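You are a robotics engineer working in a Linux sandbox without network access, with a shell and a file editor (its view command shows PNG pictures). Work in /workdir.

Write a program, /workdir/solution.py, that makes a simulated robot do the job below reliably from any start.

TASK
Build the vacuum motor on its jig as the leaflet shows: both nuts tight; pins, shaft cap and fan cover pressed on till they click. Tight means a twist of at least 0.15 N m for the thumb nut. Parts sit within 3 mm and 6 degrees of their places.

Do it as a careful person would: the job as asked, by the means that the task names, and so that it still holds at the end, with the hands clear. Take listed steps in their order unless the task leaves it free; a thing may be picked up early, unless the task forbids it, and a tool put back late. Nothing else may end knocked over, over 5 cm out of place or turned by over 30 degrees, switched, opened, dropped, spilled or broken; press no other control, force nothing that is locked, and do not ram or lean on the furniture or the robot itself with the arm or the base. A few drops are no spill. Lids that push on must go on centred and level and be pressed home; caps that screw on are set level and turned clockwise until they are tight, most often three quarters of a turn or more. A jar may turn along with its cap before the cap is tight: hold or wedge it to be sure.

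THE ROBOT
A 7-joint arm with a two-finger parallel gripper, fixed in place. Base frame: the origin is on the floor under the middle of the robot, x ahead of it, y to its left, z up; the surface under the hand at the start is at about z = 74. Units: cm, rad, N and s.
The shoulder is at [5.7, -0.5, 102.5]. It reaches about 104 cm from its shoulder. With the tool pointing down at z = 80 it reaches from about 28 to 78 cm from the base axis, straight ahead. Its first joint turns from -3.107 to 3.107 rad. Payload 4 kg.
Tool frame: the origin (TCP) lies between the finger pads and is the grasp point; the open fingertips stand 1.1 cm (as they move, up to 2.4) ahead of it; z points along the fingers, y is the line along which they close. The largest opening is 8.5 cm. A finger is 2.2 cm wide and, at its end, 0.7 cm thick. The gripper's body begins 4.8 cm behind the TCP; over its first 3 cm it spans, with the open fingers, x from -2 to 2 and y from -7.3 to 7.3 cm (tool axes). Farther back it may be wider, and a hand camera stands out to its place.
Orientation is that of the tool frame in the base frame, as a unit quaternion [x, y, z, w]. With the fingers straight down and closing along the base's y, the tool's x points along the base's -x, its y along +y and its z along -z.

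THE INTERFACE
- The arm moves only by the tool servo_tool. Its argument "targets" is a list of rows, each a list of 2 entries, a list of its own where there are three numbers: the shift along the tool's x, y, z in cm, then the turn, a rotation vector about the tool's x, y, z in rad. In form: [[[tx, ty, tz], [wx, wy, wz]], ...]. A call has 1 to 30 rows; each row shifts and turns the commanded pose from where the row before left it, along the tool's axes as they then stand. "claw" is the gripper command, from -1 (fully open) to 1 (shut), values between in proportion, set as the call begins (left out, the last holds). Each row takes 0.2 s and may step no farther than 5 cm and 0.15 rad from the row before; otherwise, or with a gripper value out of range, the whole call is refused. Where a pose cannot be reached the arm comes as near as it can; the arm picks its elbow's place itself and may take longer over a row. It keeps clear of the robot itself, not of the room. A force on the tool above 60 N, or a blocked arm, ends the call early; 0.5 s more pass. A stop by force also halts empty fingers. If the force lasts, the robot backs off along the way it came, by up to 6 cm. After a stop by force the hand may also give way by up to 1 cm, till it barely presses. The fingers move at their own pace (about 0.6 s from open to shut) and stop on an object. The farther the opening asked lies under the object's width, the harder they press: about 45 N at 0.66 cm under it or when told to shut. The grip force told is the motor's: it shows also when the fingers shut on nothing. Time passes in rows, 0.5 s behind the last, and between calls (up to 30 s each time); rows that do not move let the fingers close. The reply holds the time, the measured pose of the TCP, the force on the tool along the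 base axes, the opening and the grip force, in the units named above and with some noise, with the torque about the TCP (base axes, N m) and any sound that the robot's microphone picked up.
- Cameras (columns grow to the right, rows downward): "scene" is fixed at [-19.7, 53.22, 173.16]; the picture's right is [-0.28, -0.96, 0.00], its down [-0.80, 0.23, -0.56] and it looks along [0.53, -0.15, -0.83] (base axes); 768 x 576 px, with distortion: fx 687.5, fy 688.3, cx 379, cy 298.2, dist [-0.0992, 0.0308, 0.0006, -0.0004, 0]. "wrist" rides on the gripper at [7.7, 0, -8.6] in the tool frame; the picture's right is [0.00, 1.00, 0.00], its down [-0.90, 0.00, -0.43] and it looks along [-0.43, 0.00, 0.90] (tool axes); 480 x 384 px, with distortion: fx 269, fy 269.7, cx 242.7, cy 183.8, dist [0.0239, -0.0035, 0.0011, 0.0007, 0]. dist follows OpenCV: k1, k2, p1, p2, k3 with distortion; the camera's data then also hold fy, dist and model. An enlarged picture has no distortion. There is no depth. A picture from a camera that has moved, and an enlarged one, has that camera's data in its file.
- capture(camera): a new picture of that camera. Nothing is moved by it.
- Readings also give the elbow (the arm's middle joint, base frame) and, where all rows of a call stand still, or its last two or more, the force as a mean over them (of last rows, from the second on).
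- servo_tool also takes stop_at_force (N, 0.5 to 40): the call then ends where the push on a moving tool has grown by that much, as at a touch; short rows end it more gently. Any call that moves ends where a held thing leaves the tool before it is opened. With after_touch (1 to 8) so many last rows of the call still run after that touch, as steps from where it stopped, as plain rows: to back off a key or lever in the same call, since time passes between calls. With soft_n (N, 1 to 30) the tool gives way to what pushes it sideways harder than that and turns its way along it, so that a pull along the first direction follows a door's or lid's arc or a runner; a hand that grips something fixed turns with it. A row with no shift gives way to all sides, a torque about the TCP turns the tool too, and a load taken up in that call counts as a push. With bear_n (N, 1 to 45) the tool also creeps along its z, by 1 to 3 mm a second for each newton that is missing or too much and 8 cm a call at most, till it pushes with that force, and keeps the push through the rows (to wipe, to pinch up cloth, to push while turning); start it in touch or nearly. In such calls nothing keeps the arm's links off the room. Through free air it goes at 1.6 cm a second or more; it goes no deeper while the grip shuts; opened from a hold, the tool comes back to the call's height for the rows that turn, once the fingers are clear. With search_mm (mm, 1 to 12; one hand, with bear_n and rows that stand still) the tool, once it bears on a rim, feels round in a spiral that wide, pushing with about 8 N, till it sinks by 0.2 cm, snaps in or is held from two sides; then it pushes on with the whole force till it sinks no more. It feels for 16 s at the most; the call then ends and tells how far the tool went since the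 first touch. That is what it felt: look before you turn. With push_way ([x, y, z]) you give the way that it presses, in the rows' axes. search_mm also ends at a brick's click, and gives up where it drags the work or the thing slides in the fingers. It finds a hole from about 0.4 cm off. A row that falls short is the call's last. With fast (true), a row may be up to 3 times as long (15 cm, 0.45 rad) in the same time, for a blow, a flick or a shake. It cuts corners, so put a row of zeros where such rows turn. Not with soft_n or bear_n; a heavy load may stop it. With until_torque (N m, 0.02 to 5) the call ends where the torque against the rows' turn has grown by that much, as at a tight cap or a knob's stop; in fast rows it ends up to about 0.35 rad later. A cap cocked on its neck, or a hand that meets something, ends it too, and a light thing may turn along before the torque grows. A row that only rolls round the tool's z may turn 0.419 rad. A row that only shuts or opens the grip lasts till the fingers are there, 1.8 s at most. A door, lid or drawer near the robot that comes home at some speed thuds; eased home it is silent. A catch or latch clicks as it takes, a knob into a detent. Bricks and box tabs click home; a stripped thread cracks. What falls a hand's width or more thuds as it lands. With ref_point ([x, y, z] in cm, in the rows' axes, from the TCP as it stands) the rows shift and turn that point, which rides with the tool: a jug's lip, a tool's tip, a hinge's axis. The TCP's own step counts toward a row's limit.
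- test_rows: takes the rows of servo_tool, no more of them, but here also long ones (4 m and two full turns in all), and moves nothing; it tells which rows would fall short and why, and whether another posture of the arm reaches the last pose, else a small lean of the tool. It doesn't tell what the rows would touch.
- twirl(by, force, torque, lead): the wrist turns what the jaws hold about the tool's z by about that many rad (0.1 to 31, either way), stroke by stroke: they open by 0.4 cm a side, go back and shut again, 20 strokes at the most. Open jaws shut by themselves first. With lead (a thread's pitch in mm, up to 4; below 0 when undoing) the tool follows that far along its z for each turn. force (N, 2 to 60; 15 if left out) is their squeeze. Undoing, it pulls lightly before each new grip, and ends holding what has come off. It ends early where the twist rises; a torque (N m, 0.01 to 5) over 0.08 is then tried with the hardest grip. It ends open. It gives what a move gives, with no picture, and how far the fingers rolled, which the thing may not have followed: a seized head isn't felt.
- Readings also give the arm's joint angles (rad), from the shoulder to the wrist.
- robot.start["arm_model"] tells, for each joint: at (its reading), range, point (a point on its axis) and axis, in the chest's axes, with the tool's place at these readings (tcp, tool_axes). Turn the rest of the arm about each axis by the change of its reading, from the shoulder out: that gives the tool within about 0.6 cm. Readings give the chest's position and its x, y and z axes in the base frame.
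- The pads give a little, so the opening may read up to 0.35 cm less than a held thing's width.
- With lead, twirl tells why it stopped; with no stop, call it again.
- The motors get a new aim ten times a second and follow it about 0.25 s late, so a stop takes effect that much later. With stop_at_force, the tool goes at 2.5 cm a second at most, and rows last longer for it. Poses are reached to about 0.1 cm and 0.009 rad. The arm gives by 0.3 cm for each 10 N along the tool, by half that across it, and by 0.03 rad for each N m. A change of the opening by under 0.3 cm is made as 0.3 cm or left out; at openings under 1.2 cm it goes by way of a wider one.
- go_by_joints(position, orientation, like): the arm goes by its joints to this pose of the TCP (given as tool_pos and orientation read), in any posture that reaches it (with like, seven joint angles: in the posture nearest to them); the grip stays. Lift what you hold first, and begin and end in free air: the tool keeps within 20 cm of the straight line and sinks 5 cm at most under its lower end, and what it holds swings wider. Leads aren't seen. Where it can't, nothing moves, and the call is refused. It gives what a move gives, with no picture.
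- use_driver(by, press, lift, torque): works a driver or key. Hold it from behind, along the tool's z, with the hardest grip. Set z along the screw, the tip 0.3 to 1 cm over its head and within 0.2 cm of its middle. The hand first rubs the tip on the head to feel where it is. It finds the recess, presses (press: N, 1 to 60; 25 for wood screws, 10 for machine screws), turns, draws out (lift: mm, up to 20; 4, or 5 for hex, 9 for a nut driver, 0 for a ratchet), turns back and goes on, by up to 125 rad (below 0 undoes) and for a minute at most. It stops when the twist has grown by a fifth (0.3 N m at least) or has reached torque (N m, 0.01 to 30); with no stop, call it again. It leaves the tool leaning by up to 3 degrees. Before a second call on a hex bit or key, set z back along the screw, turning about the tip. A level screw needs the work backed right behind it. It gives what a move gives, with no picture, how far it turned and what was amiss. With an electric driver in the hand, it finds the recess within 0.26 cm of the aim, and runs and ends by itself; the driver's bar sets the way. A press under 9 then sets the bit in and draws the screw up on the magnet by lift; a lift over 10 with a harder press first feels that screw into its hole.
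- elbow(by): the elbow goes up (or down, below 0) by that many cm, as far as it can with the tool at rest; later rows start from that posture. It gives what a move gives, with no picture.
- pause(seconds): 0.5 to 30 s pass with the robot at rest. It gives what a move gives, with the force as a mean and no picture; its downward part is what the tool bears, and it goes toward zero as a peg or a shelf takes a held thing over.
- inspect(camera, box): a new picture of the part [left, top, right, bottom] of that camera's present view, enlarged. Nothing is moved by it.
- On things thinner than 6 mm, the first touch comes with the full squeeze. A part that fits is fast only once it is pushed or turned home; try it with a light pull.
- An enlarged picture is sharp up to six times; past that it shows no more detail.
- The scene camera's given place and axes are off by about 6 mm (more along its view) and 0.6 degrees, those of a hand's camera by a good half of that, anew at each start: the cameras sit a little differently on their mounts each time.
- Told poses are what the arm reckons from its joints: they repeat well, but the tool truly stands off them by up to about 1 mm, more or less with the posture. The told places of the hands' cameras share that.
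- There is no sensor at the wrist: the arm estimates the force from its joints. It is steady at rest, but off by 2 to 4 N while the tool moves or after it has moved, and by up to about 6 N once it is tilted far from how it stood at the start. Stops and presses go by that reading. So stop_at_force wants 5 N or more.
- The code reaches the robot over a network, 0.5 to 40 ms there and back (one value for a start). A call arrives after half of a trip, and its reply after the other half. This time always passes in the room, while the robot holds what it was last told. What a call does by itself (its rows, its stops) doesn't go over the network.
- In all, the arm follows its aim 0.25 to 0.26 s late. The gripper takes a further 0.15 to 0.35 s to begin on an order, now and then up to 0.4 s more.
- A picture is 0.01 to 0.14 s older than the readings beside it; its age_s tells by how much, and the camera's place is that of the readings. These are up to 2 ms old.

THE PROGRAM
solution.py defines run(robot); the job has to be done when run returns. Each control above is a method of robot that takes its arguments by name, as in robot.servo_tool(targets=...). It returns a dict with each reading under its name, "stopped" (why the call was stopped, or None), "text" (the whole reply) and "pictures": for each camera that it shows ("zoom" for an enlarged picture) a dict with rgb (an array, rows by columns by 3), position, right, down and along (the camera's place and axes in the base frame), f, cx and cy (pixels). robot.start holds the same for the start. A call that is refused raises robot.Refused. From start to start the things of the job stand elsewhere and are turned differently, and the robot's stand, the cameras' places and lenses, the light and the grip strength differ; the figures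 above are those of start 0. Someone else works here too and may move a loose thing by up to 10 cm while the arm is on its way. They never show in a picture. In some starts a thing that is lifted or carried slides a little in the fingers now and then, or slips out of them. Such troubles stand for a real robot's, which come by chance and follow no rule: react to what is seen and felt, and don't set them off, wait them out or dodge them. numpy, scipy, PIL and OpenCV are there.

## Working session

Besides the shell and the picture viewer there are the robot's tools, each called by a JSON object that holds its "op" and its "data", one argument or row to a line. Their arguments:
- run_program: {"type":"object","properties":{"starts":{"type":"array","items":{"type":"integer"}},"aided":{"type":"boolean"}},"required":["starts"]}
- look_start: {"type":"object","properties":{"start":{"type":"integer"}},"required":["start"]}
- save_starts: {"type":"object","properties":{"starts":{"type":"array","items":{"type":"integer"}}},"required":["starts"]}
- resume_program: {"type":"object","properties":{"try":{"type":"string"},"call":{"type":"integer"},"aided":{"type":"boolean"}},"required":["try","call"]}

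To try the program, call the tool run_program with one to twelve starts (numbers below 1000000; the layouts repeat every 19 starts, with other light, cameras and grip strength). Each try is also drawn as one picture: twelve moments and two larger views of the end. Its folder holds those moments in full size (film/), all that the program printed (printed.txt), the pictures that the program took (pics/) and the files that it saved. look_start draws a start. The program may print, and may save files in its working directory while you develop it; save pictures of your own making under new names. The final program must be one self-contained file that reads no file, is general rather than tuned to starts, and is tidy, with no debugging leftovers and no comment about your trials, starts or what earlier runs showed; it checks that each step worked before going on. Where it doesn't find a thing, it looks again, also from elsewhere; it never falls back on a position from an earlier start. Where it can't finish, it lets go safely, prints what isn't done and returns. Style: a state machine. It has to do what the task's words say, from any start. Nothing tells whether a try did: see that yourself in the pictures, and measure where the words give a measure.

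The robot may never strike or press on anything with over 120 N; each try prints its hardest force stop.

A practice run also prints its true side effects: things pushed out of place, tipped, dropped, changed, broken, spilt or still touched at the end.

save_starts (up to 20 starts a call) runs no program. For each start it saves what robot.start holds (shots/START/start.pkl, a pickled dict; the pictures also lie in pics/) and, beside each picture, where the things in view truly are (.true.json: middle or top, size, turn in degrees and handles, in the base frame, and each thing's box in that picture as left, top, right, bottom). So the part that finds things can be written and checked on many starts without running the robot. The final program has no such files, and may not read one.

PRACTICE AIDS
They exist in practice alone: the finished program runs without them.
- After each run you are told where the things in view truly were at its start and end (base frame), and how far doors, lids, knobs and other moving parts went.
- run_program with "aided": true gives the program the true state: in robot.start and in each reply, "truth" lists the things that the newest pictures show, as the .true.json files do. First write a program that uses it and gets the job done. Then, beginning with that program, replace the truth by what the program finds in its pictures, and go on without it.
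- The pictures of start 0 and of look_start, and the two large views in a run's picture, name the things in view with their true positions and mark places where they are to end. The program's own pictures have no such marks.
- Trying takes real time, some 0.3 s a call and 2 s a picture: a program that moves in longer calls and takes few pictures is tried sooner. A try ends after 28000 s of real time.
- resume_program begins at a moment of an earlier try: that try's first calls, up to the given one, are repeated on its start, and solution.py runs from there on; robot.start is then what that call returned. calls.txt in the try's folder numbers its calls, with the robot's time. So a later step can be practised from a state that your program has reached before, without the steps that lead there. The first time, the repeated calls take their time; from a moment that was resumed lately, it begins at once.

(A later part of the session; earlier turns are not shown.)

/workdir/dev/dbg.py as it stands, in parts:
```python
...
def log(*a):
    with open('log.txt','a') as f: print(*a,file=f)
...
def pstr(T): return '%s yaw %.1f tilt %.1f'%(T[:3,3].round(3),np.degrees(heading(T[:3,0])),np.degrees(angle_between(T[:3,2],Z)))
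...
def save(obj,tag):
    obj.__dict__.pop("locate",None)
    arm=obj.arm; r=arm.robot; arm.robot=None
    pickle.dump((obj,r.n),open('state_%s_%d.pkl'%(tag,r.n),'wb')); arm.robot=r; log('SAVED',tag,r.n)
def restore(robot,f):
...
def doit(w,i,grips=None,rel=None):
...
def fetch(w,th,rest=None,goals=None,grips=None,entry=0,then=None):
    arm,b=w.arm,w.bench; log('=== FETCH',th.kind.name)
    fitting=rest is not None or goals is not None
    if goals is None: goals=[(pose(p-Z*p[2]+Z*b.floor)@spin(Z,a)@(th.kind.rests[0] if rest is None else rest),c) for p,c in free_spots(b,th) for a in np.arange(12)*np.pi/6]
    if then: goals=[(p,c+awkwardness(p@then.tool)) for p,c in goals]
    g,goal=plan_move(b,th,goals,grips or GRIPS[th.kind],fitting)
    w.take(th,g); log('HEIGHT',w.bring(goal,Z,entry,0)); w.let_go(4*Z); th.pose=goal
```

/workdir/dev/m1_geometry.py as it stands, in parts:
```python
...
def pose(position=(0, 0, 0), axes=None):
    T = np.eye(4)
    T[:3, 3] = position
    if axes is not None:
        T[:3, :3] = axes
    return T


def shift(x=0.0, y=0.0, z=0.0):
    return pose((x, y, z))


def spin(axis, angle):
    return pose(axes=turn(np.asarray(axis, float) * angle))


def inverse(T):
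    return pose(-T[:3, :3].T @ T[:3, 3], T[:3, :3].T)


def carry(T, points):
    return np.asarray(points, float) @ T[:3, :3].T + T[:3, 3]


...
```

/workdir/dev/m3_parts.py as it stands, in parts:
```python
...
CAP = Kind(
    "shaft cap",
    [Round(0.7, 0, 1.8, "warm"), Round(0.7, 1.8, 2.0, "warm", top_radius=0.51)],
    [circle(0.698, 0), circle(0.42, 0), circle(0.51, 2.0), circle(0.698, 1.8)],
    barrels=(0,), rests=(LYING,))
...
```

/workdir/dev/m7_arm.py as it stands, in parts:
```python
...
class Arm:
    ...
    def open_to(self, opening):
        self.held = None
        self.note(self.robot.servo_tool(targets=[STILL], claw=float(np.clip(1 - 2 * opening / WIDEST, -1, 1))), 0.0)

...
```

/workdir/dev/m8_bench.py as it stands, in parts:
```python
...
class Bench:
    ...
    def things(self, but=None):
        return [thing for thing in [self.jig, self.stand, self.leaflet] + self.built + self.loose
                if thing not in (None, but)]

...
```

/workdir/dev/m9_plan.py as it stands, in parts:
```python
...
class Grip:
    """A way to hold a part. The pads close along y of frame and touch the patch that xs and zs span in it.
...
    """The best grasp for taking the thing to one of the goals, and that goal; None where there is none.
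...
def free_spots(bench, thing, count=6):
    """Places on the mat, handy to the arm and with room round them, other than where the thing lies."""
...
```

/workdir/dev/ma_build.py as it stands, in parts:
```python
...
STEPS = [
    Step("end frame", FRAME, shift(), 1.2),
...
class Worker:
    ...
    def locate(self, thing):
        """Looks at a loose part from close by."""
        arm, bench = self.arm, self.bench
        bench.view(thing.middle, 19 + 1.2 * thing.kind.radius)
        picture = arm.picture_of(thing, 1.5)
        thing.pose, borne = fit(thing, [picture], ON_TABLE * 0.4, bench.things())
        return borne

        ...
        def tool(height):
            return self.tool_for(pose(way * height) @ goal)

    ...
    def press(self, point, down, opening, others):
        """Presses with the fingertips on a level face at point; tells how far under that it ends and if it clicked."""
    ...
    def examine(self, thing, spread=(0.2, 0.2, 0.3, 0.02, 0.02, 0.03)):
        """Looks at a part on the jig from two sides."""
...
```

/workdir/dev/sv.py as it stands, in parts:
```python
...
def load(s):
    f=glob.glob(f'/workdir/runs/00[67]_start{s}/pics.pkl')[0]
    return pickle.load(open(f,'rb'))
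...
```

```bash
cd /workdir/dev; cat m9_plan.py ma_build.py dbg.py; cat ../solution.py; cat lg.sh
```

```text
from m8_bench import *


# ---------------------------------------------------------------- how each part can be held

class Grip:
    """A way to hold a part. The pads close along y of frame and touch the patch that xs and zs span in it.

    lowest: how far down the upright part the fingertips may reach where it is built in; None for a grip that only
    serves to move it. squeeze: how far under its width the jaws are asked to go; None to shut them.
    flat: the pads meet faces that lie one way only, not a cylinder round the part's axis.
    """

    def __init__(self, width, xs, zs, lowest=None, frame=UPRIGHT, squeeze=None, flat=False):
        self.width, self.lowest, self.frame, self.squeeze, self.flat = width, lowest, frame, squeeze, flat
        self.patch = np.array([(x, 0, z) for x in np.unique(np.linspace(*xs, 5)) for z in np.linspace(*zs, 7)])


ENDWISE, CROSSWISE = spin(X, np.pi / 2), spin(Z, np.pi / 2)
GRIPS = {
    FRAME: [Grip(2.08, (3.3, 5.4), (1.8, 4.1), 1.0, flat=True)],
    BEARING: [Grip(2.47, (0, 0), (0.05, 0.75), 0.27)],
    STATOR: [Grip(5.8, (-1.5, 1.5), (1.3, 3.7), 1.0, CROSSWISE, flat=True), Grip(5.8, (0, 0), (3.85, 4.55), flat=True)],
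    ROTOR: [Grip(0.8, (0, 0), (11.8, 13.7), 11.0), Grip(3.96, (0, 0), (4.7, 7.4), 3.7)],
    HOLDER: [Grip(2.0, (1.3, 2.3), (0.1, 1.3), 1.05, flat=True), Grip(1.4, (-1.2, -0.4), (0.1, 1.3), flat=True),
             Grip(1.4, (-2.6, -1.8), (0.1, 1.3), flat=True),
             Grip(5.8, (-0.5, 0.5), (0.3, 1.1), None, shift(-0.5) @ CROSSWISE, flat=True)],
    PIN: [Grip(1.18, (0, 0), (1.6, 2.55), 0.85), Grip(2.6, (0, 0), (-0.1, 0.1), None, shift(z=1.3) @ ENDWISE)],
    BRACKET: [Grip(3.54, (0, 0), (2.2, 2.9), 2.25)],
    NUT: [Grip(2.14, (0, 0), (0.9, 1.6), 1.1)],
    SPACER: [Grip(1.7, (0, 0), (0.1, 0.9), 0.2)],
    IMPELLER: [Grip(3.56, (0, 0), (1.2, 2.05), 1.2)],
    COLLAR: [Grip(1.48, (0, 0), (0.3, 0.85), 0.45)],
    CAP: [Grip(1.4, (0, 0), (0.8, 1.8), 0.7), Grip(2.0, (-0.4, 0.4), (-0.4, 0.4), None, shift(z=1.0) @ ENDWISE)],
    COVER: [Grip(4.34, (0, 0), (4.5, 5.4), 4.45)],
    SEAL: [Grip(5.78, (0, 0), (0.1, 0.9), 0.35, squeeze=0.25)],
}


class Grasp:
    """A grip with the tool's pose on the part."""

    def __init__(self, grip, tool, cost):
        self.grip, self.tool, self.cost = grip, tool, cost
        self.opening = min(grip.width + 1.0, WIDEST)
        self.let_go = max(grip.width + 0.5, 1.3)


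def turns_of(period):
    """The turns about z by multiples of the period, or in small steps all round where there is none."""
    return [spin(Z, angle) for angle in np.arange(0, 2 * np.pi - 0.01, period or np.pi / 12)]


def seat_pads(grip, frame, axes, limits):
    """Where the TCP goes so that the pads bear best on the patch, and how well they do (0 to 1).

    Each limit is a direction and the least level along it that the fingertips may reach."""
    patch, tip = carry(frame, grip.patch), tip_of(grip.width)
    middle = patch.mean(0)
    flat = (patch - middle) @ axes
    x, depth = (grid.ravel() for grid in np.meshgrid(np.arange(-1.5, 1.51, 0.05), np.arange(-0.4, 2.0, 0.05)))
    offsets = np.column_stack([x, np.zeros_like(x), tip - depth])
    corners = np.vstack([tip_corners(grip.width), tip_corners(min(grip.width + 1.0, WIDEST))])
    allowed = np.ones(len(x), bool)
    for way, least in limits:
        allowed &= middle @ way + (corners @ axes.T @ way).min() - offsets @ axes.T @ way >= least
    if not allowed.any():
        return None, 0.0
    x, depth = x[allowed], depth[allowed]
    within = np.minimum(PAD - np.abs(x[:, None] + flat[:, 0]), depth[:, None] - flat[:, 2])
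    bite = np.sqrt(np.clip(within / 0.6, 0, 1)).mean(1)
    best = np.argmax(bite - 0.02 * np.abs(x) - 0.01 * depth)
    return middle - axes @ offsets[allowed][best], bite[best]


def awkwardness(tool):
    """A cost for the hand's tilt and for a strained posture; endless where the arm can't be there."""
    tilt = np.arccos(np.clip(-tool[2, 2], -1, 1))
    if tilt > 1.25:
        return np.inf
    joints = joints_for(tool)
    strain = 0.08 * joints[6] ** 2 + 0.5 * max(0.4 - joints[5], 0) + 2 * max(joints[3] - 2.1, joints[5] - 1.45, 0)
    return tilt ** 2 + strain if slack(joints) >= 0 else np.inf


def grasps_of(thing, grips, fitting, way=Z):
    """All the ways to take the thing where it lies; with fitting, those that also let it be built in."""
    floor, axis = thing.skin[:, 2].min(), thing.pose[:3, :3] @ way
    for grip in grips:
        limits = [(Z, floor + 0.15)] + ([(axis, thing.pose[:3, 3] @ axis + grip.lowest)] if fitting else [])
        for own_turn in turns_of(thing.kind.period * grip.flat):
            frame = thing.pose @ own_turn @ grip.frame
            slope = abs(frame[2, 1])
            for roll in (0.0,) if fitting or not grip.flat else (0.0, -0.25, 0.25):
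                for pitch in np.radians(np.arange(0, 360, 15)) if slope < 0.55 else ():
                    for flip in (0.0, np.pi) if grip.flat else (0.0,):
                        axes = frame[:3, :3] @ turn(Y * pitch) @ turn(Z * flip) @ turn(X * roll)
                        if -axes[2, 2] > 0.33:
                            place, bite = seat_pads(grip, frame, axes, limits)
                            if bite > 0.12:
                                cost = 0.8 * (1 - bite) + 3 * abs(roll) + 1.5 * slope + 0.5 * (grip.lowest is None)
                                yield Grasp(grip, inverse(thing.pose) @ pose(place, axes), cost)


def plan_move(bench, thing, goals, grips, fitting=True, way=Z, run=4.0, anywhere=False):
    """The best grasp for taking the thing to one of the goals, and that goal; None where there is none.

    goals are pairs of a pose and its cost. The thing comes to its goal from run away, on the side given by way
    (in the goal's axes if fitting)."""
    others, known = bench.things(but=thing), {}

    def crowding(tool, opening, grasp, steps, things):
        """A cost for coming near things at that pose and on the way to it."""
        key = (grasp.grip, opening, len(things), *np.round(tool[:3].ravel(), 1) + 0.0)
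        if key not in known:
            gap = clearance(tool, grasp.grip.width, others, bench.floor, 0.4)
            for step in steps:
                if gap > 0.06:
                    gap = min(gap, clearance(pose(step) @ tool, opening, things, bench.floor, 0.4))
            known[key] = 3 * (0.4 - gap) if gap > 0.06 else np.inf
        return known[key]

    def strain(tool):
        key = tuple(np.round(tool[:3].ravel(), 1) + 0.0)
        if key not in known:
            known[key] = awkwardness(tool)
        return known[key]

    choices = []
    for grasp in grasps_of(thing, grips, fitting, way):
        first = grasp.cost + (0.0 if anywhere else awkwardness(thing.pose @ grasp.tool))
        if np.isfinite(first):
            choices += [(first + cost + strain(goal @ grasp.tool), grasp, goal) for goal, cost in goals]
    best, least = None, np.inf
    for cost, grasp, goal in sorted(choices, key=lambda choice: choice[0]):
        if cost >= least:
            break
        if anywhere:
            cost += np.arccos(-(thing.pose @ grasp.tool)[2, 2].clip(-1, 1)) ** 2
        else:
            cost += crowding(thing.pose @ grasp.tool, grasp.opening, grasp, [0 * Z, 1.5 * Z, 4 * Z], others + [thing])
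        if cost < least:
            back = goal[:3, :3] @ way if fitting else Z
            cost += crowding(goal @ grasp.tool, grasp.let_go, grasp, [0 * Z, back * run / 2, back * run, 4 * Z], others)
        if cost < least:
            best, least = (grasp, goal), cost
    return best


def free_spots(bench, thing, count=6):
    """Places on the mat, handy to the arm and with room round them, other than where the thing lies."""
    cells = bench.cells[::3, ::3].reshape(-1, 3)
    reach = np.linalg.norm((cells - SHOULDER)[:, :2], axis=1)
    size = np.linalg.norm((thing.skin - thing.middle)[:, :2], axis=1).max()
    edge = ndimage.distance_transform_edt(bench.table)[::3, ::3].ravel() * MAP_CELL - size
    usable = (reach > 40) & (reach < 70) & (edge > 3) & (np.linalg.norm(cells - thing.middle, axis=1) > 5)
    cells, reach, room = cells[usable], reach[usable], edge[usable]
    for other in bench.things(but=thing):
        room = np.minimum(room, np.min([other.distance(cells + Z * z) for z in (0.5, 1.7, 5.0)], axis=0) - size)
    costs = (0.25 * np.maximum(6 - room, 0) + ((reach - 54) / 16) ** 2
             + np.linalg.norm(cells - thing.middle, axis=1) / 100)
    spots = []
    for k in np.argsort(costs):
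        if room[k] > 1.2 and all(np.linalg.norm(cells[k] - spot) > 6 for spot, _ in spots):
            spots.append((cells[k], costs[k]))
        if len(spots) == count:
            break
    return spots
from m9_plan import *


# ---------------------------------------------------------------- the leaflet's steps

class Step:
    """One part to build in. place is its pose on the end frame, and way the side from which it comes, in its own axes.

    entry: how far from its place it meets the work. release: how far from its place the fingers let it go.
    finish: what is done to it after that, "press" or "screw".
    """

    def __init__(self, name, kind, place, entry, release=0.0, way=Z, finish=None):
        self.name, self.kind, self.place, self.entry, self.release = name, kind, place, entry, release
        self.way, self.finish = way, finish


HALF_TURN = spin(Z, np.pi)
STEPS = [
    Step("end frame", FRAME, shift(), 1.2),
    Step("lower bearing", BEARING, shift(z=0.9), 0.62, 0.45),
    Step("stator", STATOR, shift(z=4.35), 6.6),
    Step("rotor", ROTOR, shift(z=0.5), 8.5),
    Step("first brush holder", HOLDER, shift(*PIN_HOLE, 2.36), 4.2, way=X),
    Step("second brush holder", HOLDER, HALF_TURN @ shift(*PIN_HOLE, 2.36), 4.2, way=X),
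    Step("first lock pin", PIN, shift(*PIN_HOLE, 2.66), 1.5, 0.8, finish="press"),
    Step("second lock pin", PIN, shift(*-PIN_HOLE, 2.66), 1.5, 0.8, finish="press"),
    Step("fan bracket", BRACKET, shift(z=8.2), 4.6),
    Step("upper bearing", BEARING, shift(z=10.5), 3.9, 0.5),
    Step("first thumb nut", NUT, shift(*ROD, 10.29), 1.4, finish="screw"),
    Step("second thumb nut", NUT, shift(*-ROD, 10.29), 1.4, finish="screw"),
    Step("spacer", SPACER, shift(z=11.3), 3.1),
    Step("impeller", IMPELLER, shift(z=12.3), 2.1),
    Step("collar", COLLAR, shift(z=12.55), 1.85, 1.5),
    Step("shaft cap", CAP, shift(z=13.42), 1.0, 0.5, finish="press"),
    Step("fan cover", COVER, shift(z=9.98), 4.6, 0.3, finish="press"),
    Step("inlet seal", SEAL, shift(z=14.05), 1.25),
]
ON_TABLE = np.array([1.0, 1.0, 0.1, 0.0, 0.0, 0.4])
IN_HAND = np.array([0.2, 0.04, 0.2, 0.01, 0.04, 0.02])


class Worker:
    """The skills that the steps are made of."""

    def __init__(self, arm, bench):
        self.arm, self.bench, self.grasp = arm, bench, None

    def locate(self, thing):
        """Looks at a loose part from close by."""
        arm, bench = self.arm, self.bench
        bench.view(thing.middle, 19 + 1.2 * thing.kind.radius)
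        picture = arm.picture_of(thing, 1.5)
        thing.pose, borne = fit(thing, [picture], ON_TABLE * 0.4, bench.things())
        return borne

    def take(self, thing, grasp):
        arm, bench = self.arm, self.bench
        bench.travel(raised(thing.pose @ grasp.tool, 4.0))
        arm.open_to(grasp.opening)
        thing.pose, borne = fit(thing, [arm.picture_of(thing)], ON_TABLE * 0.15, bench.things())
        goal = thing.pose @ grasp.tool
        if arm.move(shift(z=1.5) @ goal, within=0.5, stop_at_force=15) or arm.move(goal, 0.15, 0.5, stop_at_force=12):
            raise Trouble(f"the fingers met something on their way to the {thing.kind.name}")
        grip = grasp.grip
        arm.open_to(grip.width - grip.squeeze if grip.squeeze else 0.0)
        if abs(arm.opening - grip.width + 0.1) > 0.4:
            raise Trouble(f"the fingers did not get the {thing.kind.name}")
        aside = (inverse(arm.pose) @ thing.pose @ grasp.tool)[1, 3]
        thing.pose = pose(-aside * arm.pose[:3, 1]) @ thing.pose
        arm.held, arm.held_width, self.grasp = thing, grip.width, grasp
        arm.rise(3.0)
        self.look_in_hand()

    def look_in_hand(self):
        arm, thing = self.arm, self.arm.held
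        picture = arm.picture_of(thing, 0.5)
        about = arm.pose @ shift(z=tip_of(arm.held_width) - 0.6)
        thing.pose, borne = fit(thing, [picture], IN_HAND, about=about)
        return borne

    def tool_for(self, place):
        """The tool's pose that has the held part at that place."""
        return place @ inverse(self.arm.held.pose) @ self.arm.pose

    def bring(self, goal, way, entry, release):
        """Takes the held part over its goal and in, to within release of it; tells how far from the goal it ends."""
        arm, thing = self.arm, self.arm.held

        def tool(height):
            return self.tool_for(pose(way * height) @ goal)

        def height():
            return (thing.pose[:3, 3] - goal[:3, 3]) @ way

        self.bench.travel(tool(entry + 2.0))
        self.look_in_hand()
        arm.move(tool(entry + 1.1), pace=0.6)
        arm.move(tool(entry + 0.4), pace=0.4)
        end = release or -0.4
        arm.run(straight_path(arm.aim, tool(end), 0.3), stop_at_force=10)
        for search in ({}, {"search_mm": 3}, {"search_mm": 5}):
            for _ in range(3):
                before = height()
                if before < release + 0.3:
                    return before
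                arm.bear(-way, 12, 0.4 if search else 1.0, **search)
                if height() > before - 0.15:
                    break
                if height() > release + 0.3:
                    arm.feel(way * (end - height()), 10, 0.3)
        return height()

    def press(self, point, down, opening, others):
        """Presses with the fingertips on a level face at point; tells how far under that it ends and if it clicked."""
        arm, bench = self.arm, self.bench
        bearing = heading(point - SHOULDER)
        choices = []
        for yaw in np.linspace(-2.4, 2.4, 49):
            tool = pose(point + Z * tip_of(opening), hand_axes(bearing + yaw))
            gap = min(clearance(shift(z=z) @ tool, opening, others, bench.floor, 0.5) for z in (0.3, 2, 5))
            choices.append((gap - 0.3 * awkwardness(tool), tool))
        tool = max(choices, key=lambda choice: choice[0])[1]
        bench.travel(shift(z=down + 4) @ tool)
        arm.open_to(opening)
        arm.move(shift(z=down + 0.6) @ tool, stop_at_force=10)
        arm.feel(-Z * (down + 1.0), 8, 0.3)
        for _ in range(14):
            arm.creep(-Z * 0.3)
            print("press", round(arm.pose[2, 3] - tool[2, 3], 2), arm.reply["wrist_force"], arm.reply.get("heard"))
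            if arm.reply["wrist_force"][2] > 47 or arm.reply.get("heard") or arm.reply["stopped"]:
                break
        arm.creep(Z * 3.0, 0.5)
        arm.rise(4.0)

    def let_go(self, back):
        arm = self.arm
        arm.open_to(self.grasp.let_go)
        arm.move(raised(arm.aim, back[2]), within=1.0, pace=1.5)

    def examine(self, thing, spread=(0.2, 0.2, 0.3, 0.02, 0.02, 0.03)):
        """Looks at a part on the jig from two sides."""
        pictures, top = [], thing.middle
        for swing in (-0.9, 0.9):
            self.bench.view(top, 19 + thing.kind.radius, swing, 0.45)
            pictures.append(self.arm.picture_of(thing))
        thing.pose, borne = fit(thing, pictures, np.array(spread), self.bench.things())
        return borne
"""development hooks: logging, pickling, drawing"""
import sys,os,time,pickle,copyreg,json
sys.path.insert(0,'/workdir/dev')
import m3_parts as P3, m4_vision as V, m6_hand as H
from m8_bench import *
np.set_printoptions(suppress=True,precision=3,linewidth=200)
KINDS={k.name:k for k in vars(P3).values() if isinstance(k,Kind)}
def _kind(n,o=None): return KINDS[n] if o is None else hand_kind(o)
def _red(k):
    if k.name=='hand': return _kind,('hand',round(float(2*(k.solids[1].middle[1]-k.solids[1].half[1])),1))
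    return _kind,(k.name,)
copyreg.pickle(Kind,_red)
def _pic(d,eye,hand): return Picture(d,eye,hand)
copyreg.pickle(Picture,lambda p:(_pic,({'rgb':p.rgb,'f':p.f,'cx':p.centre[0],'cy':p.centre[1]},p.eye,p.hand)))
def log(*a):
    with open('log.txt','a') as f: print(*a,file=f)
def overlay(p,things,others=(),gamma=.8,col=(255,0,255)):
    im=np.ascontiguousarray((255*(p.rgb[...,::-1]/255.)**gamma).astype(np.uint8))
    for t in things:
        E=shown_edges(t,p,others)
        for u in p.project(carry(t.pose,E[:,:3])): cv2.circle(im,(int(round(u[0]*8)),int(round(u[1]*8))),8,col,-1,cv2.LINE_AA,3)
    return im
def pstr(T): return '%s yaw %.1f tilt %.1f'%(T[:3,3].round(3),np.degrees(heading(T[:3,0])),np.degrees(angle_between(T[:3,2],Z)))
NAMES={FRAME:'end frame',STATOR:'wound stator',ROTOR:'wound rotor',BRACKET:'fan bracket',SPACER:'shaft spacer',IMPELLER:'fan impeller',COLLAR:'flanged collar',SEAL:'inlet seal',BEARING:'motor bearing',HOLDER:'brush holder',CAP:'shaft cap',COVER:'fan cover',PIN:'lock pin',NUT:'thumb nut'}
class Spy:
    """logs every call"""
    def __init__(s,robot,n=0): s.r=robot; s.n=n; s.start=robot.start; s.Refused=robot.Refused
    def __getattr__(s,name):
        f=getattr(s.r,name)
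        def g(**k):
            try: r=f(**k)
            except Exception as e:
                s.n+=1; log('#%d'%s.n,name,'REFUSED',e); raise
            s.n+=1
            if name not in('inspect','capture'):
                o={a:(np.round(b,2).tolist() if not isinstance(b,(bool,str)) else b) for a,b in k.items() if a not in('targets','orientation','position')}
                known=('stopped','text','time','tool_pos','orientation','wrist_force','wrist_torque','opening','grip_force','joint angles','elbow','pictures','truth','stops so far','mean force','chest position','chest axes',"joints allow a turn about the tool's z of")
                if 'tool_pos' in r:
                    log('#%d'%s.n,name[:5],len(k.get('targets',[])),o or '','t',r['time'],r['tool_pos'],'F',r['wrist_force'],'o',r['opening'],'q',np.round(r['joint angles'],1).tolist() if r['stopped'] or name[0]=='g' else '',r['stopped'] or '',{a:b for a,b in r.items() if a not in known} or '')
                else: log('#%d'%s.n,name,r['text'])
                if name=='twirl' or 'bear_n' in k: log('   TEXT',' / '.join(l for l in r['text'].split('\n') if not l.startswith(('time','tool_pos','orientation','joint','elbow','chest','opening'))))
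            return r
        return g
import ma_build as MA
from ma_build import *
_fit=V.fit; SHOT=[0]; SPY=[None]
def spyfit(thing,pictures,spread,others=(),about=None,**k):
    r=_fit(thing,pictures,spread,others,about,**k); SHOT[0]+=1; n='f%04d_%02d'%(SPY[0].n if SPY[0] else 0,SHOT[0]%100)
    ab=pose(thing.middle) if about is None else about
    log('FIT',n,thing.kind.name,'step',step_of(inverse(ab)@r[0]@inverse(thing.pose)@ab),'borne %.2f'%r[1],pstr(r[0]))
    os.makedirs('fits',exist_ok=True)
    cv2.imwrite('fits/%s.png'%n,np.hstack([overlay(p,[Thing(thing.kind,r[0])],[o for o in others if o is not thing]) for p in pictures]))
    pickle.dump((thing,pictures,spread,others,about),open('fits/%s.pkl'%n,'wb'))
    return r
MA.fit=spyfit
def save(obj,tag):
    obj.__dict__.pop("locate",None)
    arm=obj.arm; r=arm.robot; arm.robot=None
    pickle.dump((obj,r.n),open('state_%s_%d.pkl'%(tag,r.n),'wb')); arm.robot=r; log('SAVED',tag,r.n)
def restore(robot,f):
    obj,n=pickle.load(open(f,'rb')); obj.arm.robot=SPY[0]=Spy(robot,n); obj.arm.joints=np.array(obj.arm.reply['joint angles']); return obj
def doit(w,i,grips=None,rel=None):
    arm,b=w.arm,w.bench; st=STEPS[i]; log('=== STEP',st.name)
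    base=b.built[0].pose
    th=sorted([t for t in b.loose if t.kind is st.kind],key=lambda t:np.linalg.norm(t.middle-base[:3,3]))[0]
    arm.open_to(8.5); w.locate(th)
    way=st.place[:3,:3]@st.way
    G=[(base@st.place@pose(st.way*st.release)@t,0) for t in turns_of(th.kind.period)]
    r=plan_move(b,th,G,grips or [g for g in GRIPS[th.kind] if g.lowest is not None][:1],True,st.way,st.entry-st.release+1)
    if r is None:
        g,_=plan_move(b,th,G,grips or [g for g in GRIPS[th.kind] if g.lowest is not None][:1],True,st.way,st.entry-st.release+1,True)
        fetch(w,th,then=g); w.locate(th)
        r=plan_move(b,th,G,grips or [g for g in GRIPS[th.kind] if g.lowest is not None][:1],True,st.way,st.entry-st.release+1)
    g,goal=r; goal=goal@pose(-st.way*st.release); way=goal[:3,:3]@st.way
    w.take(th,g); save(w,'held%d'%i)
    log('HEIGHT',w.bring(goal,way,st.entry,st.release))
    w.let_go(4*Z); b.loose.remove(th); b.built.append(th); th.pose=goal
    w.examine(th); log('REL',pstr(inverse(goal)@th.pose))
    save(w,'s%d'%i); return th
def fetch(w,th,rest=None,goals=None,grips=None,entry=0,then=None):
    arm,b=w.arm,w.bench; log('=== FETCH',th.kind.name)
    fitting=rest is not None or goals is not None
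    if goals is None: goals=[(pose(p-Z*p[2]+Z*b.floor)@spin(Z,a)@(th.kind.rests[0] if rest is None else rest),c) for p,c in free_spots(b,th) for a in np.arange(12)*np.pi/6]
    if then: goals=[(p,c+awkwardness(p@then.tool)) for p,c in goals]
    g,goal=plan_move(b,th,goals,grips or GRIPS[th.kind],fitting)
    w.take(th,g); log('HEIGHT',w.bring(goal,Z,entry,0)); w.let_go(4*Z); th.pose=goal
import sys; sys.path.insert(0,'/workdir/dev')
from dbg import *
MA.print=log
def run(robot):
    w=restore(robot,'/workdir/runs/024_start0/state_s14_639.pkl'); arm,b=w.arm,w.bench
    fr=b.built[0]
    for t in b.built[:1]: t.pose=shift(.03,.08)@t.pose
    th=doit(w,15)
    goal=fr.pose@STEPS[15].place
    w.press(carry(goal,[0,0,2.0]),1.0,0,b.things(but=th)); th.pose=goal; arm.open_to(8.5)
    w.examine(th); log('REL',pstr(inverse(goal)@th.pose)); save(w,'p15')
    th=doit(w,16); goal=fr.pose@STEPS[16].place
    w.press(carry(goal,[0,0,4.2]),1.0,4.9,b.things(but=th)); th.pose=goal; arm.open_to(8.5)
    w.examine(th); log('REL',pstr(inverse(goal)@th.pose)); save(w,'p16')
#!/bin/bash
# compact log of a run
f=$(ls -d /workdir/runs/${1}* | tail -1)/log.txt
grep -v -E "^   TEXT|^#[0-9]+ servo [0-9]+  t .* q   $|claw|go_by 0.*\]  $|_force': 1[25]\}.* q   $|^SAVED" $f | sed -E "s/ q +$//; s/stopped in row ([0-9]+): the force on the tool changed.*/TOUCH row \1/; s/\{'stop_at_force': ([0-9]+)\}/saf\1/; s/ t [0-9.]+ / /; s/'push_way': [^]]*\]//; s/ +/ /g" | cut -c1-${2:-220}
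```

```bash
cd /workdir; ls; ls start0/pics; ls *.png tmp 2>/dev/null | head -50; cat dev/fake.py dev/tp2.py dev/sv.py; cat runs/010_start0/solution.py | head -50; cat shots/0/pics/*scene*.true.json | head -c 2500
```

```text
dev
pics
runs
shots
solution.py
start0
000_scene.json
000_scene.png
000_wrist.json
000_wrist.png
from dbg import *
class FakeRobot:
    Refused=RuntimeError
    def __init__(s,n=0): s.start=pickle.load(open(f'/workdir/shots/{n}/start.pkl','rb'))
from dbg import *
w,n=pickle.load(open('/workdir/runs/024_start0/state_s14_639.pkl','rb')); b=w.bench; arm=w.arm
st=STEPS[15]; base=b.built[0].pose; th=[t for t in b.loose if t.kind is CAP][0]
G=[(base@st.place@shift(z=st.release)@t,0) for t in turns_of(0)]
others=b.things(but=th)
g,goal=plan_move(b,th,G,GRIPS[CAP][:1],True,Z,1.5,True); print(g.tool.round(2), joints_for(goal@g.tool))
th.pose=shift(22.5,52.5,73.97)@spin(Z,np.radians(150))@CAP.rests[0]
for g in grasps_of(th,GRIPS[CAP][:1],True):
    T=th.pose@g.tool
    if abs(T[2,1])>.1: continue
    best=min((awkwardness(p@g.tool),round(clearance(p@g.tool,1.9,others,b.floor),2)) for p,_ in G)
    print(g.tool[:3,3].round(2),g.tool[:3,2].round(2),g.tool[:3,0].round(2),'%.2f'%g.cost,'pick %.2f %.2f'%(awkwardness(T),clearance(T,2.4,others+[th],b.floor,.5)),joints_for(T).round(1),np.round(best,2))
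import sys; sys.path.insert(0,'/workdir/dev')
from util import *
from m4_vision import *
def load(s):
    f=glob.glob(f'/workdir/runs/00[67]_start{s}/pics.pkl')[0]
    return pickle.load(open(f,'rb'))
def truth(s):
    return json.load(open(f'/workdir/shots/{s}/pics/000_scene.true.json'))['things']
if __name__=='__main__':
    for s in map(int,sys.argv[1:]):
        pics,start,sc=load(s)
        xs=np.arange(-10,120,.15); ys=np.arange(95,-45,-.15)
        P=np.stack(np.broadcast_arrays(xs[None],ys[:,None],74.5),-1)
        best=np.zeros(P.shape[:2]); im=np.zeros(P.shape,np.uint8)
        for d in pics:
            p=Picture(d,eye_of(d)); u=p.project(P); ok=p.inside(u)&(((P-p.eye[:3,3])@p.eye[:3,2])>1)
            v=P-p.eye[:3,3]; w=ok*(-v[...,2]/np.linalg.norm(v,axis=-1))
            m=w>best; best[m]=w[m]; im[m]=cv2.remap(p.rgb,u.astype(np.float32),None,cv2.INTER_LINEAR)[m]
        cv2.imwrite(f'/tmp/v/m{s}.png',im[...,::-1])
        mont([d['rgb'][...,::-1] for d in pics],f'/tmp/v/p{s}.png',5,.5)
import sys; sys.path.insert(0,'/workdir/dev')
from dbg import *
def run(robot):
    SPY[0]=Spy(robot); arm=Arm(SPY[0]); b=Bench(arm); w=Worker(arm,b)
    b.regroup()
    pics=b.sweep()
    b.find_fixtures(pics); b.calibrate()
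    for p in pics: p.eye=p.eye@arm.mount_error
    pickle.dump(pics,open('sweep.pkl','wb'))
    b.stand.pose,_=fit(b.stand,best_shots(b.stand,pics),ON_TABLE*.5,b.things())
    b.find_missing(pics); b.map_table(pics)
    log(pstr(b.jig.pose),step_of(arm.mount_error),[k.name for k in b.missing])
    save(w,'survey')
    # touch jig and table with closed tips
    arm.open_to(0)
    for P in (carry(b.jig.pose,[0,0,1.5]),carry(b.jig.pose,[-16,2,0])):
        P=P if P[2]>75 else free_spots(b,b.loose[-1])[0][0]
        b.travel(pose(P+Z*(tip_of(0)+1.5),hand_axes(heading(P-SHOULDER))))
        arm.feel(-3*Z,8,.2); arm.picture(); log('TOUCH',arm.pose[:3,3]-Z*tip_of(0),arm.reply['wrist_force']); arm.rise(3)
    arm.open_to(8.5)
    save(w,'touch')
    st=STEPS[0]; th=[t for t in b.loose if t.kind is st.kind][0]
    w.locate(th)
    base=b.jig.pose@shift(z=PLATE_TOP)
    g,goal=plan_move(b,th,[(base@st.place@t,0) for t in turns_of(th.kind.period)],GRIPS[th.kind][:1],True,st.way,st.entry+1)
    w.take(th,g)
    log('HEIGHT',w.bring(goal,Z,st.entry,st.release))
    w.let_go(4*Z); b.loose.remove(th); b.built.append(th)
    w.examine(th); log('REL',pstr(inverse(goal)@th.pose))
    save(w,'s0')
{"time_s": 0.0, "things": [{"name": "end frame", "centre": [25.2, 42.9, 79.8], "size": [11.4, 9.2, 11.7], "yaw": -14.0, "tilt": 0, "foot_top_z": [74.0, 85.7], "box": [334, 364, 395, 442]}, {"name": "wound stator", "centre": [13.8, 56.0, 76.3], "size": [5.9, 8.4, 4.6], "yaw": -139.0, "tilt": 0, "foot_top_z": [74.0, 78.6], "box": [265, 460, 326, 527]}, {"name": "wound rotor", "centre": [55.9, 0.4, 76.0], "size": [3.9, 3.9, 13.9], "yaw": -8.0, "tilt": 90, "foot_top_z": [74.0, 77.9], "box": [505, 190, 577, 214]}, {"name": "fan bracket", "centre": [23.2, 70.0, 75.5], "size": [12.6, 12.6, 3.0], "yaw":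 -80.0, "tilt": 0, "foot_top_z": [74.0, 77.0], "box": [147, 419, 234, 502]}, {"name": "shaft spacer", "centre": [35.6, 48.5, 74.5], "size": [1.6, 1.6, 1.0], "yaw": -54.0, "tilt": 0, "foot_top_z": [74.0, 75.0], "box": [309, 352, 320, 364]}, {"name": "fan impeller", "centre": [40.8, 56.9, 75.0], "size": [10.8, 10.8, 2.1], "yaw": -44.0, "tilt": 0, "foot_top_z": [74.0, 76.1], "box": [225, 313, 292, 374]}, {"name": "flanged collar", "centre": [48.6, 22.7, 74.5], "size": [2.3, 2.3, 0.9], "yaw": -15.0, "tilt": 0, "foot_top_z": [74.0, 74.9], "box": [433, 257, 447, 268]}, {"name": "inlet seal", "centre": [54.6, 43.1, 74.5], "size": [5.7, 5.7, 1.0], "yaw": 122.0, "tilt": 0, "foot_top_z": [74.0, 75.0], "box": [305, 246, 338, 275]}, {"name": "motor bearing", "centre": [35.4, 21.6, 74.4], "size": [2.5, 2.5, 0.8], "yaw": 52.0, "tilt": 0, "foot_top_z": [74.0, 74.8], "box": [463, 314, 479, 330]}, {"name": "brush holder", "centre": [29.1, 31.4, 74.7], "size": [5.8, 2.0, 1.4], "yaw": 56.0, "tilt": 0, "foot_top_z": [74.0, 75.4], "box": [408, 355, 445, 376]}, {"name": "motor bearing", "centre": [67.5, -3.2, 74.4], "size": [2.5, 2.5, 0.8], "yaw": 170.0, "tilt": 0, "foot_top_z": [74.0, 74.8], "box": [527, 156, 540, 167]}, {"name": "brush holder", "centre": [48.9, 46.7, 74.7], "size": [5.8, 2.0, 1.4], "yaw": -140.0, "tilt": 0, "foot_top_z": [74.0, 75.4], "box": [293, 279, 325, 303]}, {"name": "shaft cap", "centre": [62.3, 38.0, 74.7], "size": [1.4, 1.4, 2.0], "yaw": 169.0, "tilt": 90, "foot_top_z": [74.0, 75.4], "box": [334, 216, 342, 228]}, {"name": "fan cover", "centre": [80.7, 10.7, 76.7], "size": [12.6, 12.6, 5.5], "yaw": -14.0, "tilt": 0, "foot_top_z": [74.0, 79.5], "box": [415, 97, 478, 153]}, {"name": "lock pin", "centre": [67.4, 5.3, 74.6], "size": [1.2, 1.2, 2.6], "yaw": -108.0, "tilt":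 90, "foot_top_z": [74.0, 75.2], "box": [487, 166, 501, 172]}, {"name": "lock pin", "centre": [
```

View /workdir/start0/pics/000_scene.png

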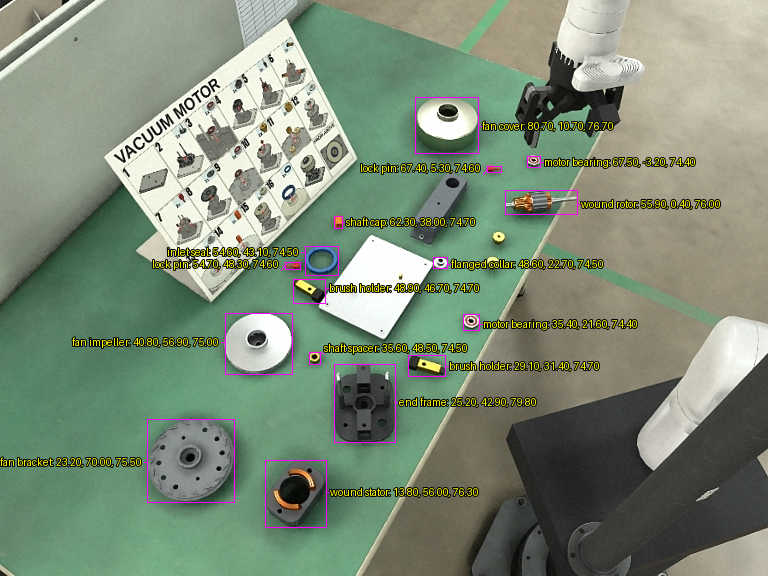

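```bash
cd /workdir; cat > solution.py <<'EOF'
import sys; sys.path.insert(0,'/workdir/dev')
from dbg import *
MA.print=log
def run(robot):
    w=restore(robot,'/workdir/runs/024_start0/state_s14_639.pkl'); arm,b=w.arm,w.bench
    fr=b.built[0]
    for t in b.built[:1]: t.pose=shift(.03,.08)@t.pose
    th=[t for t in b.loose if t.kind is CAP][0]
    arm.open_to(8.5); w.locate(th)
    fetch(w,th,rest=np.eye(4),grips=[Grip(1.4,(0,0),(.8,1.8),.15)]); save(w,'capup')
    th=doit(w,15)
    goal=fr.pose@STEPS[15].place
    w.press(carry(goal,[0,0,2.0]),1.0,0,b.things(but=th)); th.pose=goal; arm.open_to(8.5)
    w.examine(th); log('REL',pstr(inverse(goal)@th.pose)); save(w,'p15')
    th=doit(w,16); goal=fr.pose@STEPS[16].place
    w.press(carry(goal,[0,0,4.2]),1.0,4.9,b.things(but=th)); th.pose=goal; arm.open_to(8.5)
    w.examine(th); log('REL',pstr(inverse(goal)@th.pose)); save(w,'p16')
EOF
cat > dev/tp3.py <<'EOF'
from dbg import *
w,n=pickle.load(open('/workdir/runs/024_start0/state_s14_639.pkl','rb')); b=w.bench; arm=w.arm
th=[t for t in b.loose if t.kind is CAP][0]
goals=[(pose(p-Z*p[2]+Z*b.floor)@spin(Z,a),c) for p,c in free_spots(b,th) for a in np.arange(12)*np.pi/6]
t=time.time(); r=plan_move(b,th,goals,[Grip(1.4,(0,0),(.8,1.8),.15)],True); print(time.time()-t, r and (r[0].tool.round(2),r[0].cost,pstr(r[1])))
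EOF
cd dev; python tp3.py
```

```text
0.024927377700805664 None
```

```bash
cd /workdir; for n in 013 014 015 020 023 024; do echo "--- $n"; sed -n '3,40p' runs/${n}_start0/solution.py | cut -c1-260; done; grep -E "HEIGHT|REL|=== " runs/014_start0/log.txt
```

```text
--- 013
def run(robot):
    w=restore(robot,'/workdir/runs/012_start0/state_s1_125.pkl'); arm,b=w.arm,w.bench
    fr=b.built[0]; th=b.built[1]
    log('frame',pstr(fr.pose)); log('bearing',pstr(inverse(fr.pose)@th.pose))
    # close looks from the side
    for k,(sw,sl) in enumerate(((0,0.0),(0.6,0.9))):
        b.view(th.middle,17,sw,sl); p=arm.picture_of(th,1.0); cv2.imwrite('look%d.png'%k,overlay(p,[th,fr],b.things()))
    arm.open_to(0)
    yaw=heading(fr.pose[:3,0])
    if abs(wrap(yaw-heading(th.middle-SHOULDER)))>np.pi/2: yaw+=np.pi
    best=None
    for dy in (0,np.pi/4,np.pi/2,-np.pi/4,-np.pi/2):
        T=pose(carry(fr.pose,[0,0,2.2+tip_of(0)]),hand_axes(yaw+dy)); c=clearance(T,0,b.things(but=th),b.floor,1.0); c2=clearance(shift(z=-.7)@T,0,[t for t in b.things(but=th)],b.floor,1.0); log(dy,c,c2)
        if best is None or c>best[0]+.05: best=(c,T)
    T=best[1]
    b.travel(shift(z=12)@T); arm.move(shift(z=1)@T,stop_at_force=10)
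    arm.feel(-Z*2,6,0.3); log('touch',carry(inverse(fr.pose),carry(arm.pose,[0,0,tip_of(0)])))
    for F in (5,10,20,35):
        arm.bear(-Z,F,2); log('bear',F,carry(inverse(fr.pose),carry(arm.pose,[0,0,tip_of(0)])))
    arm.rise(12); arm.open_to(8.5)
    th.pose=fr.pose@shift(z=.9); w.examine(th); log('REL',pstr(inverse(fr.pose)@th.pose))
    save(w,'s1b')
--- 014
def run(robot):
    w=restore(robot,'/workdir/runs/013_start0/state_s1b_144.pkl'); arm,b=w.arm,w.bench
    doit(w,2)
    th=[t for t in b.loose if t.kind is ROTOR][0]
    w.examine(b.stand,(.3,.3,.1,0,0,.03)); arm.open_to(8.5); w.locate(th)
    fetch(w,th,goals=[(b.stand.pose@shift(*SOCKET,0.4)@t,0) for t in turns_of(0)],grips=GRIPS[ROTOR][1:],entry=2.8)
    w.examine(th,(.2,.2,.5,.04,.04,0)); log('REL',pstr(inverse(b.stand.pose)@th.pose)); save(w,'rotorup')
    w.locate=lambda t:0
    doit(w,3)
--- 015
def run(robot):
    w=restore(robot,'/workdir/runs/014_start0/state_s3_213.pkl'); arm,b=w.arm,w.bench
    fr=b.built[0]; w.examine(fr,(.1,.1,.05,0,0,.02))
    for k,s in enumerate((1,-1)):
        p=carry(fr.pose,[5.5*s,0,3]); 
        try:
            b.view(p,16,wrap(heading(-s*fr.pose[:3,0])-heading(p-SHOULDER)),0.9); q=arm.picture(p+np.array([[1.5,1.5,1.5],[-1.5,-1.5,-1.5],[1.5,-1.5,1.5],[-1.5,1.5,-1.5]])); cv2.imwrite('look%d.png'%k,overlay(q,[fr],b.things())); pickle.dump((q,fr),open('look%
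        except Trouble as e: log(e)
    doit(w,4)
--- 020
MA.print=log
def run(robot):
    w=restore(robot,'/workdir/runs/018_start0/state_s5_299.pkl'); arm,b=w.arm,w.bench
    fr=b.built[0]; w.examine(fr,(.1,.1,.05,0,0,.02))
    for i in (6,7):
        th=doit(w,i); goal=fr.pose@STEPS[i].place
        w.press(carry(goal,[0,0,2.6]),1.0,0.0,b.things(but=th)); th.pose=goal; arm.open_to(8.5)
        w.examine(th); log('REL',pstr(inverse(goal)@th.pose)); save(w,'p%d'%i)
--- 023
MA.print=log
def run(robot):
    w=restore(robot,'/workdir/runs/022_start0/state_nuton_537.pkl'); arm,b=w.arm,w.bench
    arm.robot.n=540; th=arm.held; arm.held=None; arm.note(robot.start); g=w.grasp
    fr=b.built[0]; goal=fr.pose@STEPS[10].place
    for k in range(3):
        r=arm.note(arm.robot.twirl(by=12.0,lead=0.8,torque=0.25)); log('H',(arm.pose[2,3]-(goal@g.tool)[2,3]))
        if k and r.get('fingers rolled',0)<11: break
    arm.rise(5); b.loose.remove(th); b.built.append(th); th.pose=goal; w.examine(th); log('REL',pstr(inverse(goal)@th.pose)); save(w,'n1')
    st=STEPS[11]; th=[t for t in b.loose if t.kind is NUT][0]; arm.open_to(8.5); w.locate(th)
    G=[(fr.pose@st.place@t,0) for t in turns_of(0)]
    g,goal=plan_move(b,th,G,GRIPS[NUT],True,Z,2.5); w.take(th,g)
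    w.bench.travel(w.tool_for(shift(z=3.4)@goal)); w.look_in_hand(); arm.move(w.tool_for(shift(z=2)@goal),pace=.5)
    arm.feel(-2.2*Z,6,.2); log('NUT',pstr(inverse(goal)@th.pose)); save(w,'nuton')
    arm.held=None
    for k in range(3):
        r=arm.note(arm.robot.twirl(by=31.0,lead=0.8,torque=0.25)); log('H',(arm.pose[2,3]-(goal@g.tool)[2,3]))
        if r.get('fingers rolled',0)<28: break
    arm.rise(5); b.loose.remove(th); b.built.append(th); th.pose=goal; w.examine(th); log('REL',pstr(inverse(goal)@th.pose)); save(w,'n2')
--- 024
MA.print=log
def run(robot):
    w=restore(robot,'/workdir/runs/023_start0/state_nuton_564.pkl'); arm,b=w.arm,w.bench
    arm.robot.n=565; th=arm.held; arm.held=None; arm.note(robot.start); g=w.grasp
    fr=b.built[0]; goal=fr.pose@STEPS[11].place
    for k in range(3):
        r=arm.note(arm.robot.twirl(by=31.0,lead=0.8,torque=0.25))
        if r['stopped']: break
    arm.rise(5); b.loose.remove(th); b.built.append(th); th.pose=goal; save(w,'n2')
    for i in (12,13,14,15): th=doit(w,i)
    goal=fr.pose@STEPS[15].place
    w.press(carry(goal,[0,0,2.0]),1.0,0,b.things(but=th)); th.pose=goal; arm.open_to(8.5)
    w.examine(th); log('REL',pstr(inverse(goal)@th.pose)); save(w,'p15')
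=== STEP stator
HEIGHT 0.04989002625402335
REL [-0.035 -0.045 -0.014] yaw -0.5 tilt 0.5
=== FETCH rotor
HEIGHT -0.10931071494690059
REL [4.677 0.006 0.465] yaw 60.0 tilt 0.0
=== STEP rotor
HEIGHT -0.006966473552630724
REL [-0.034  0.022 -0.03 ] yaw 0.0 tilt 0.1
```

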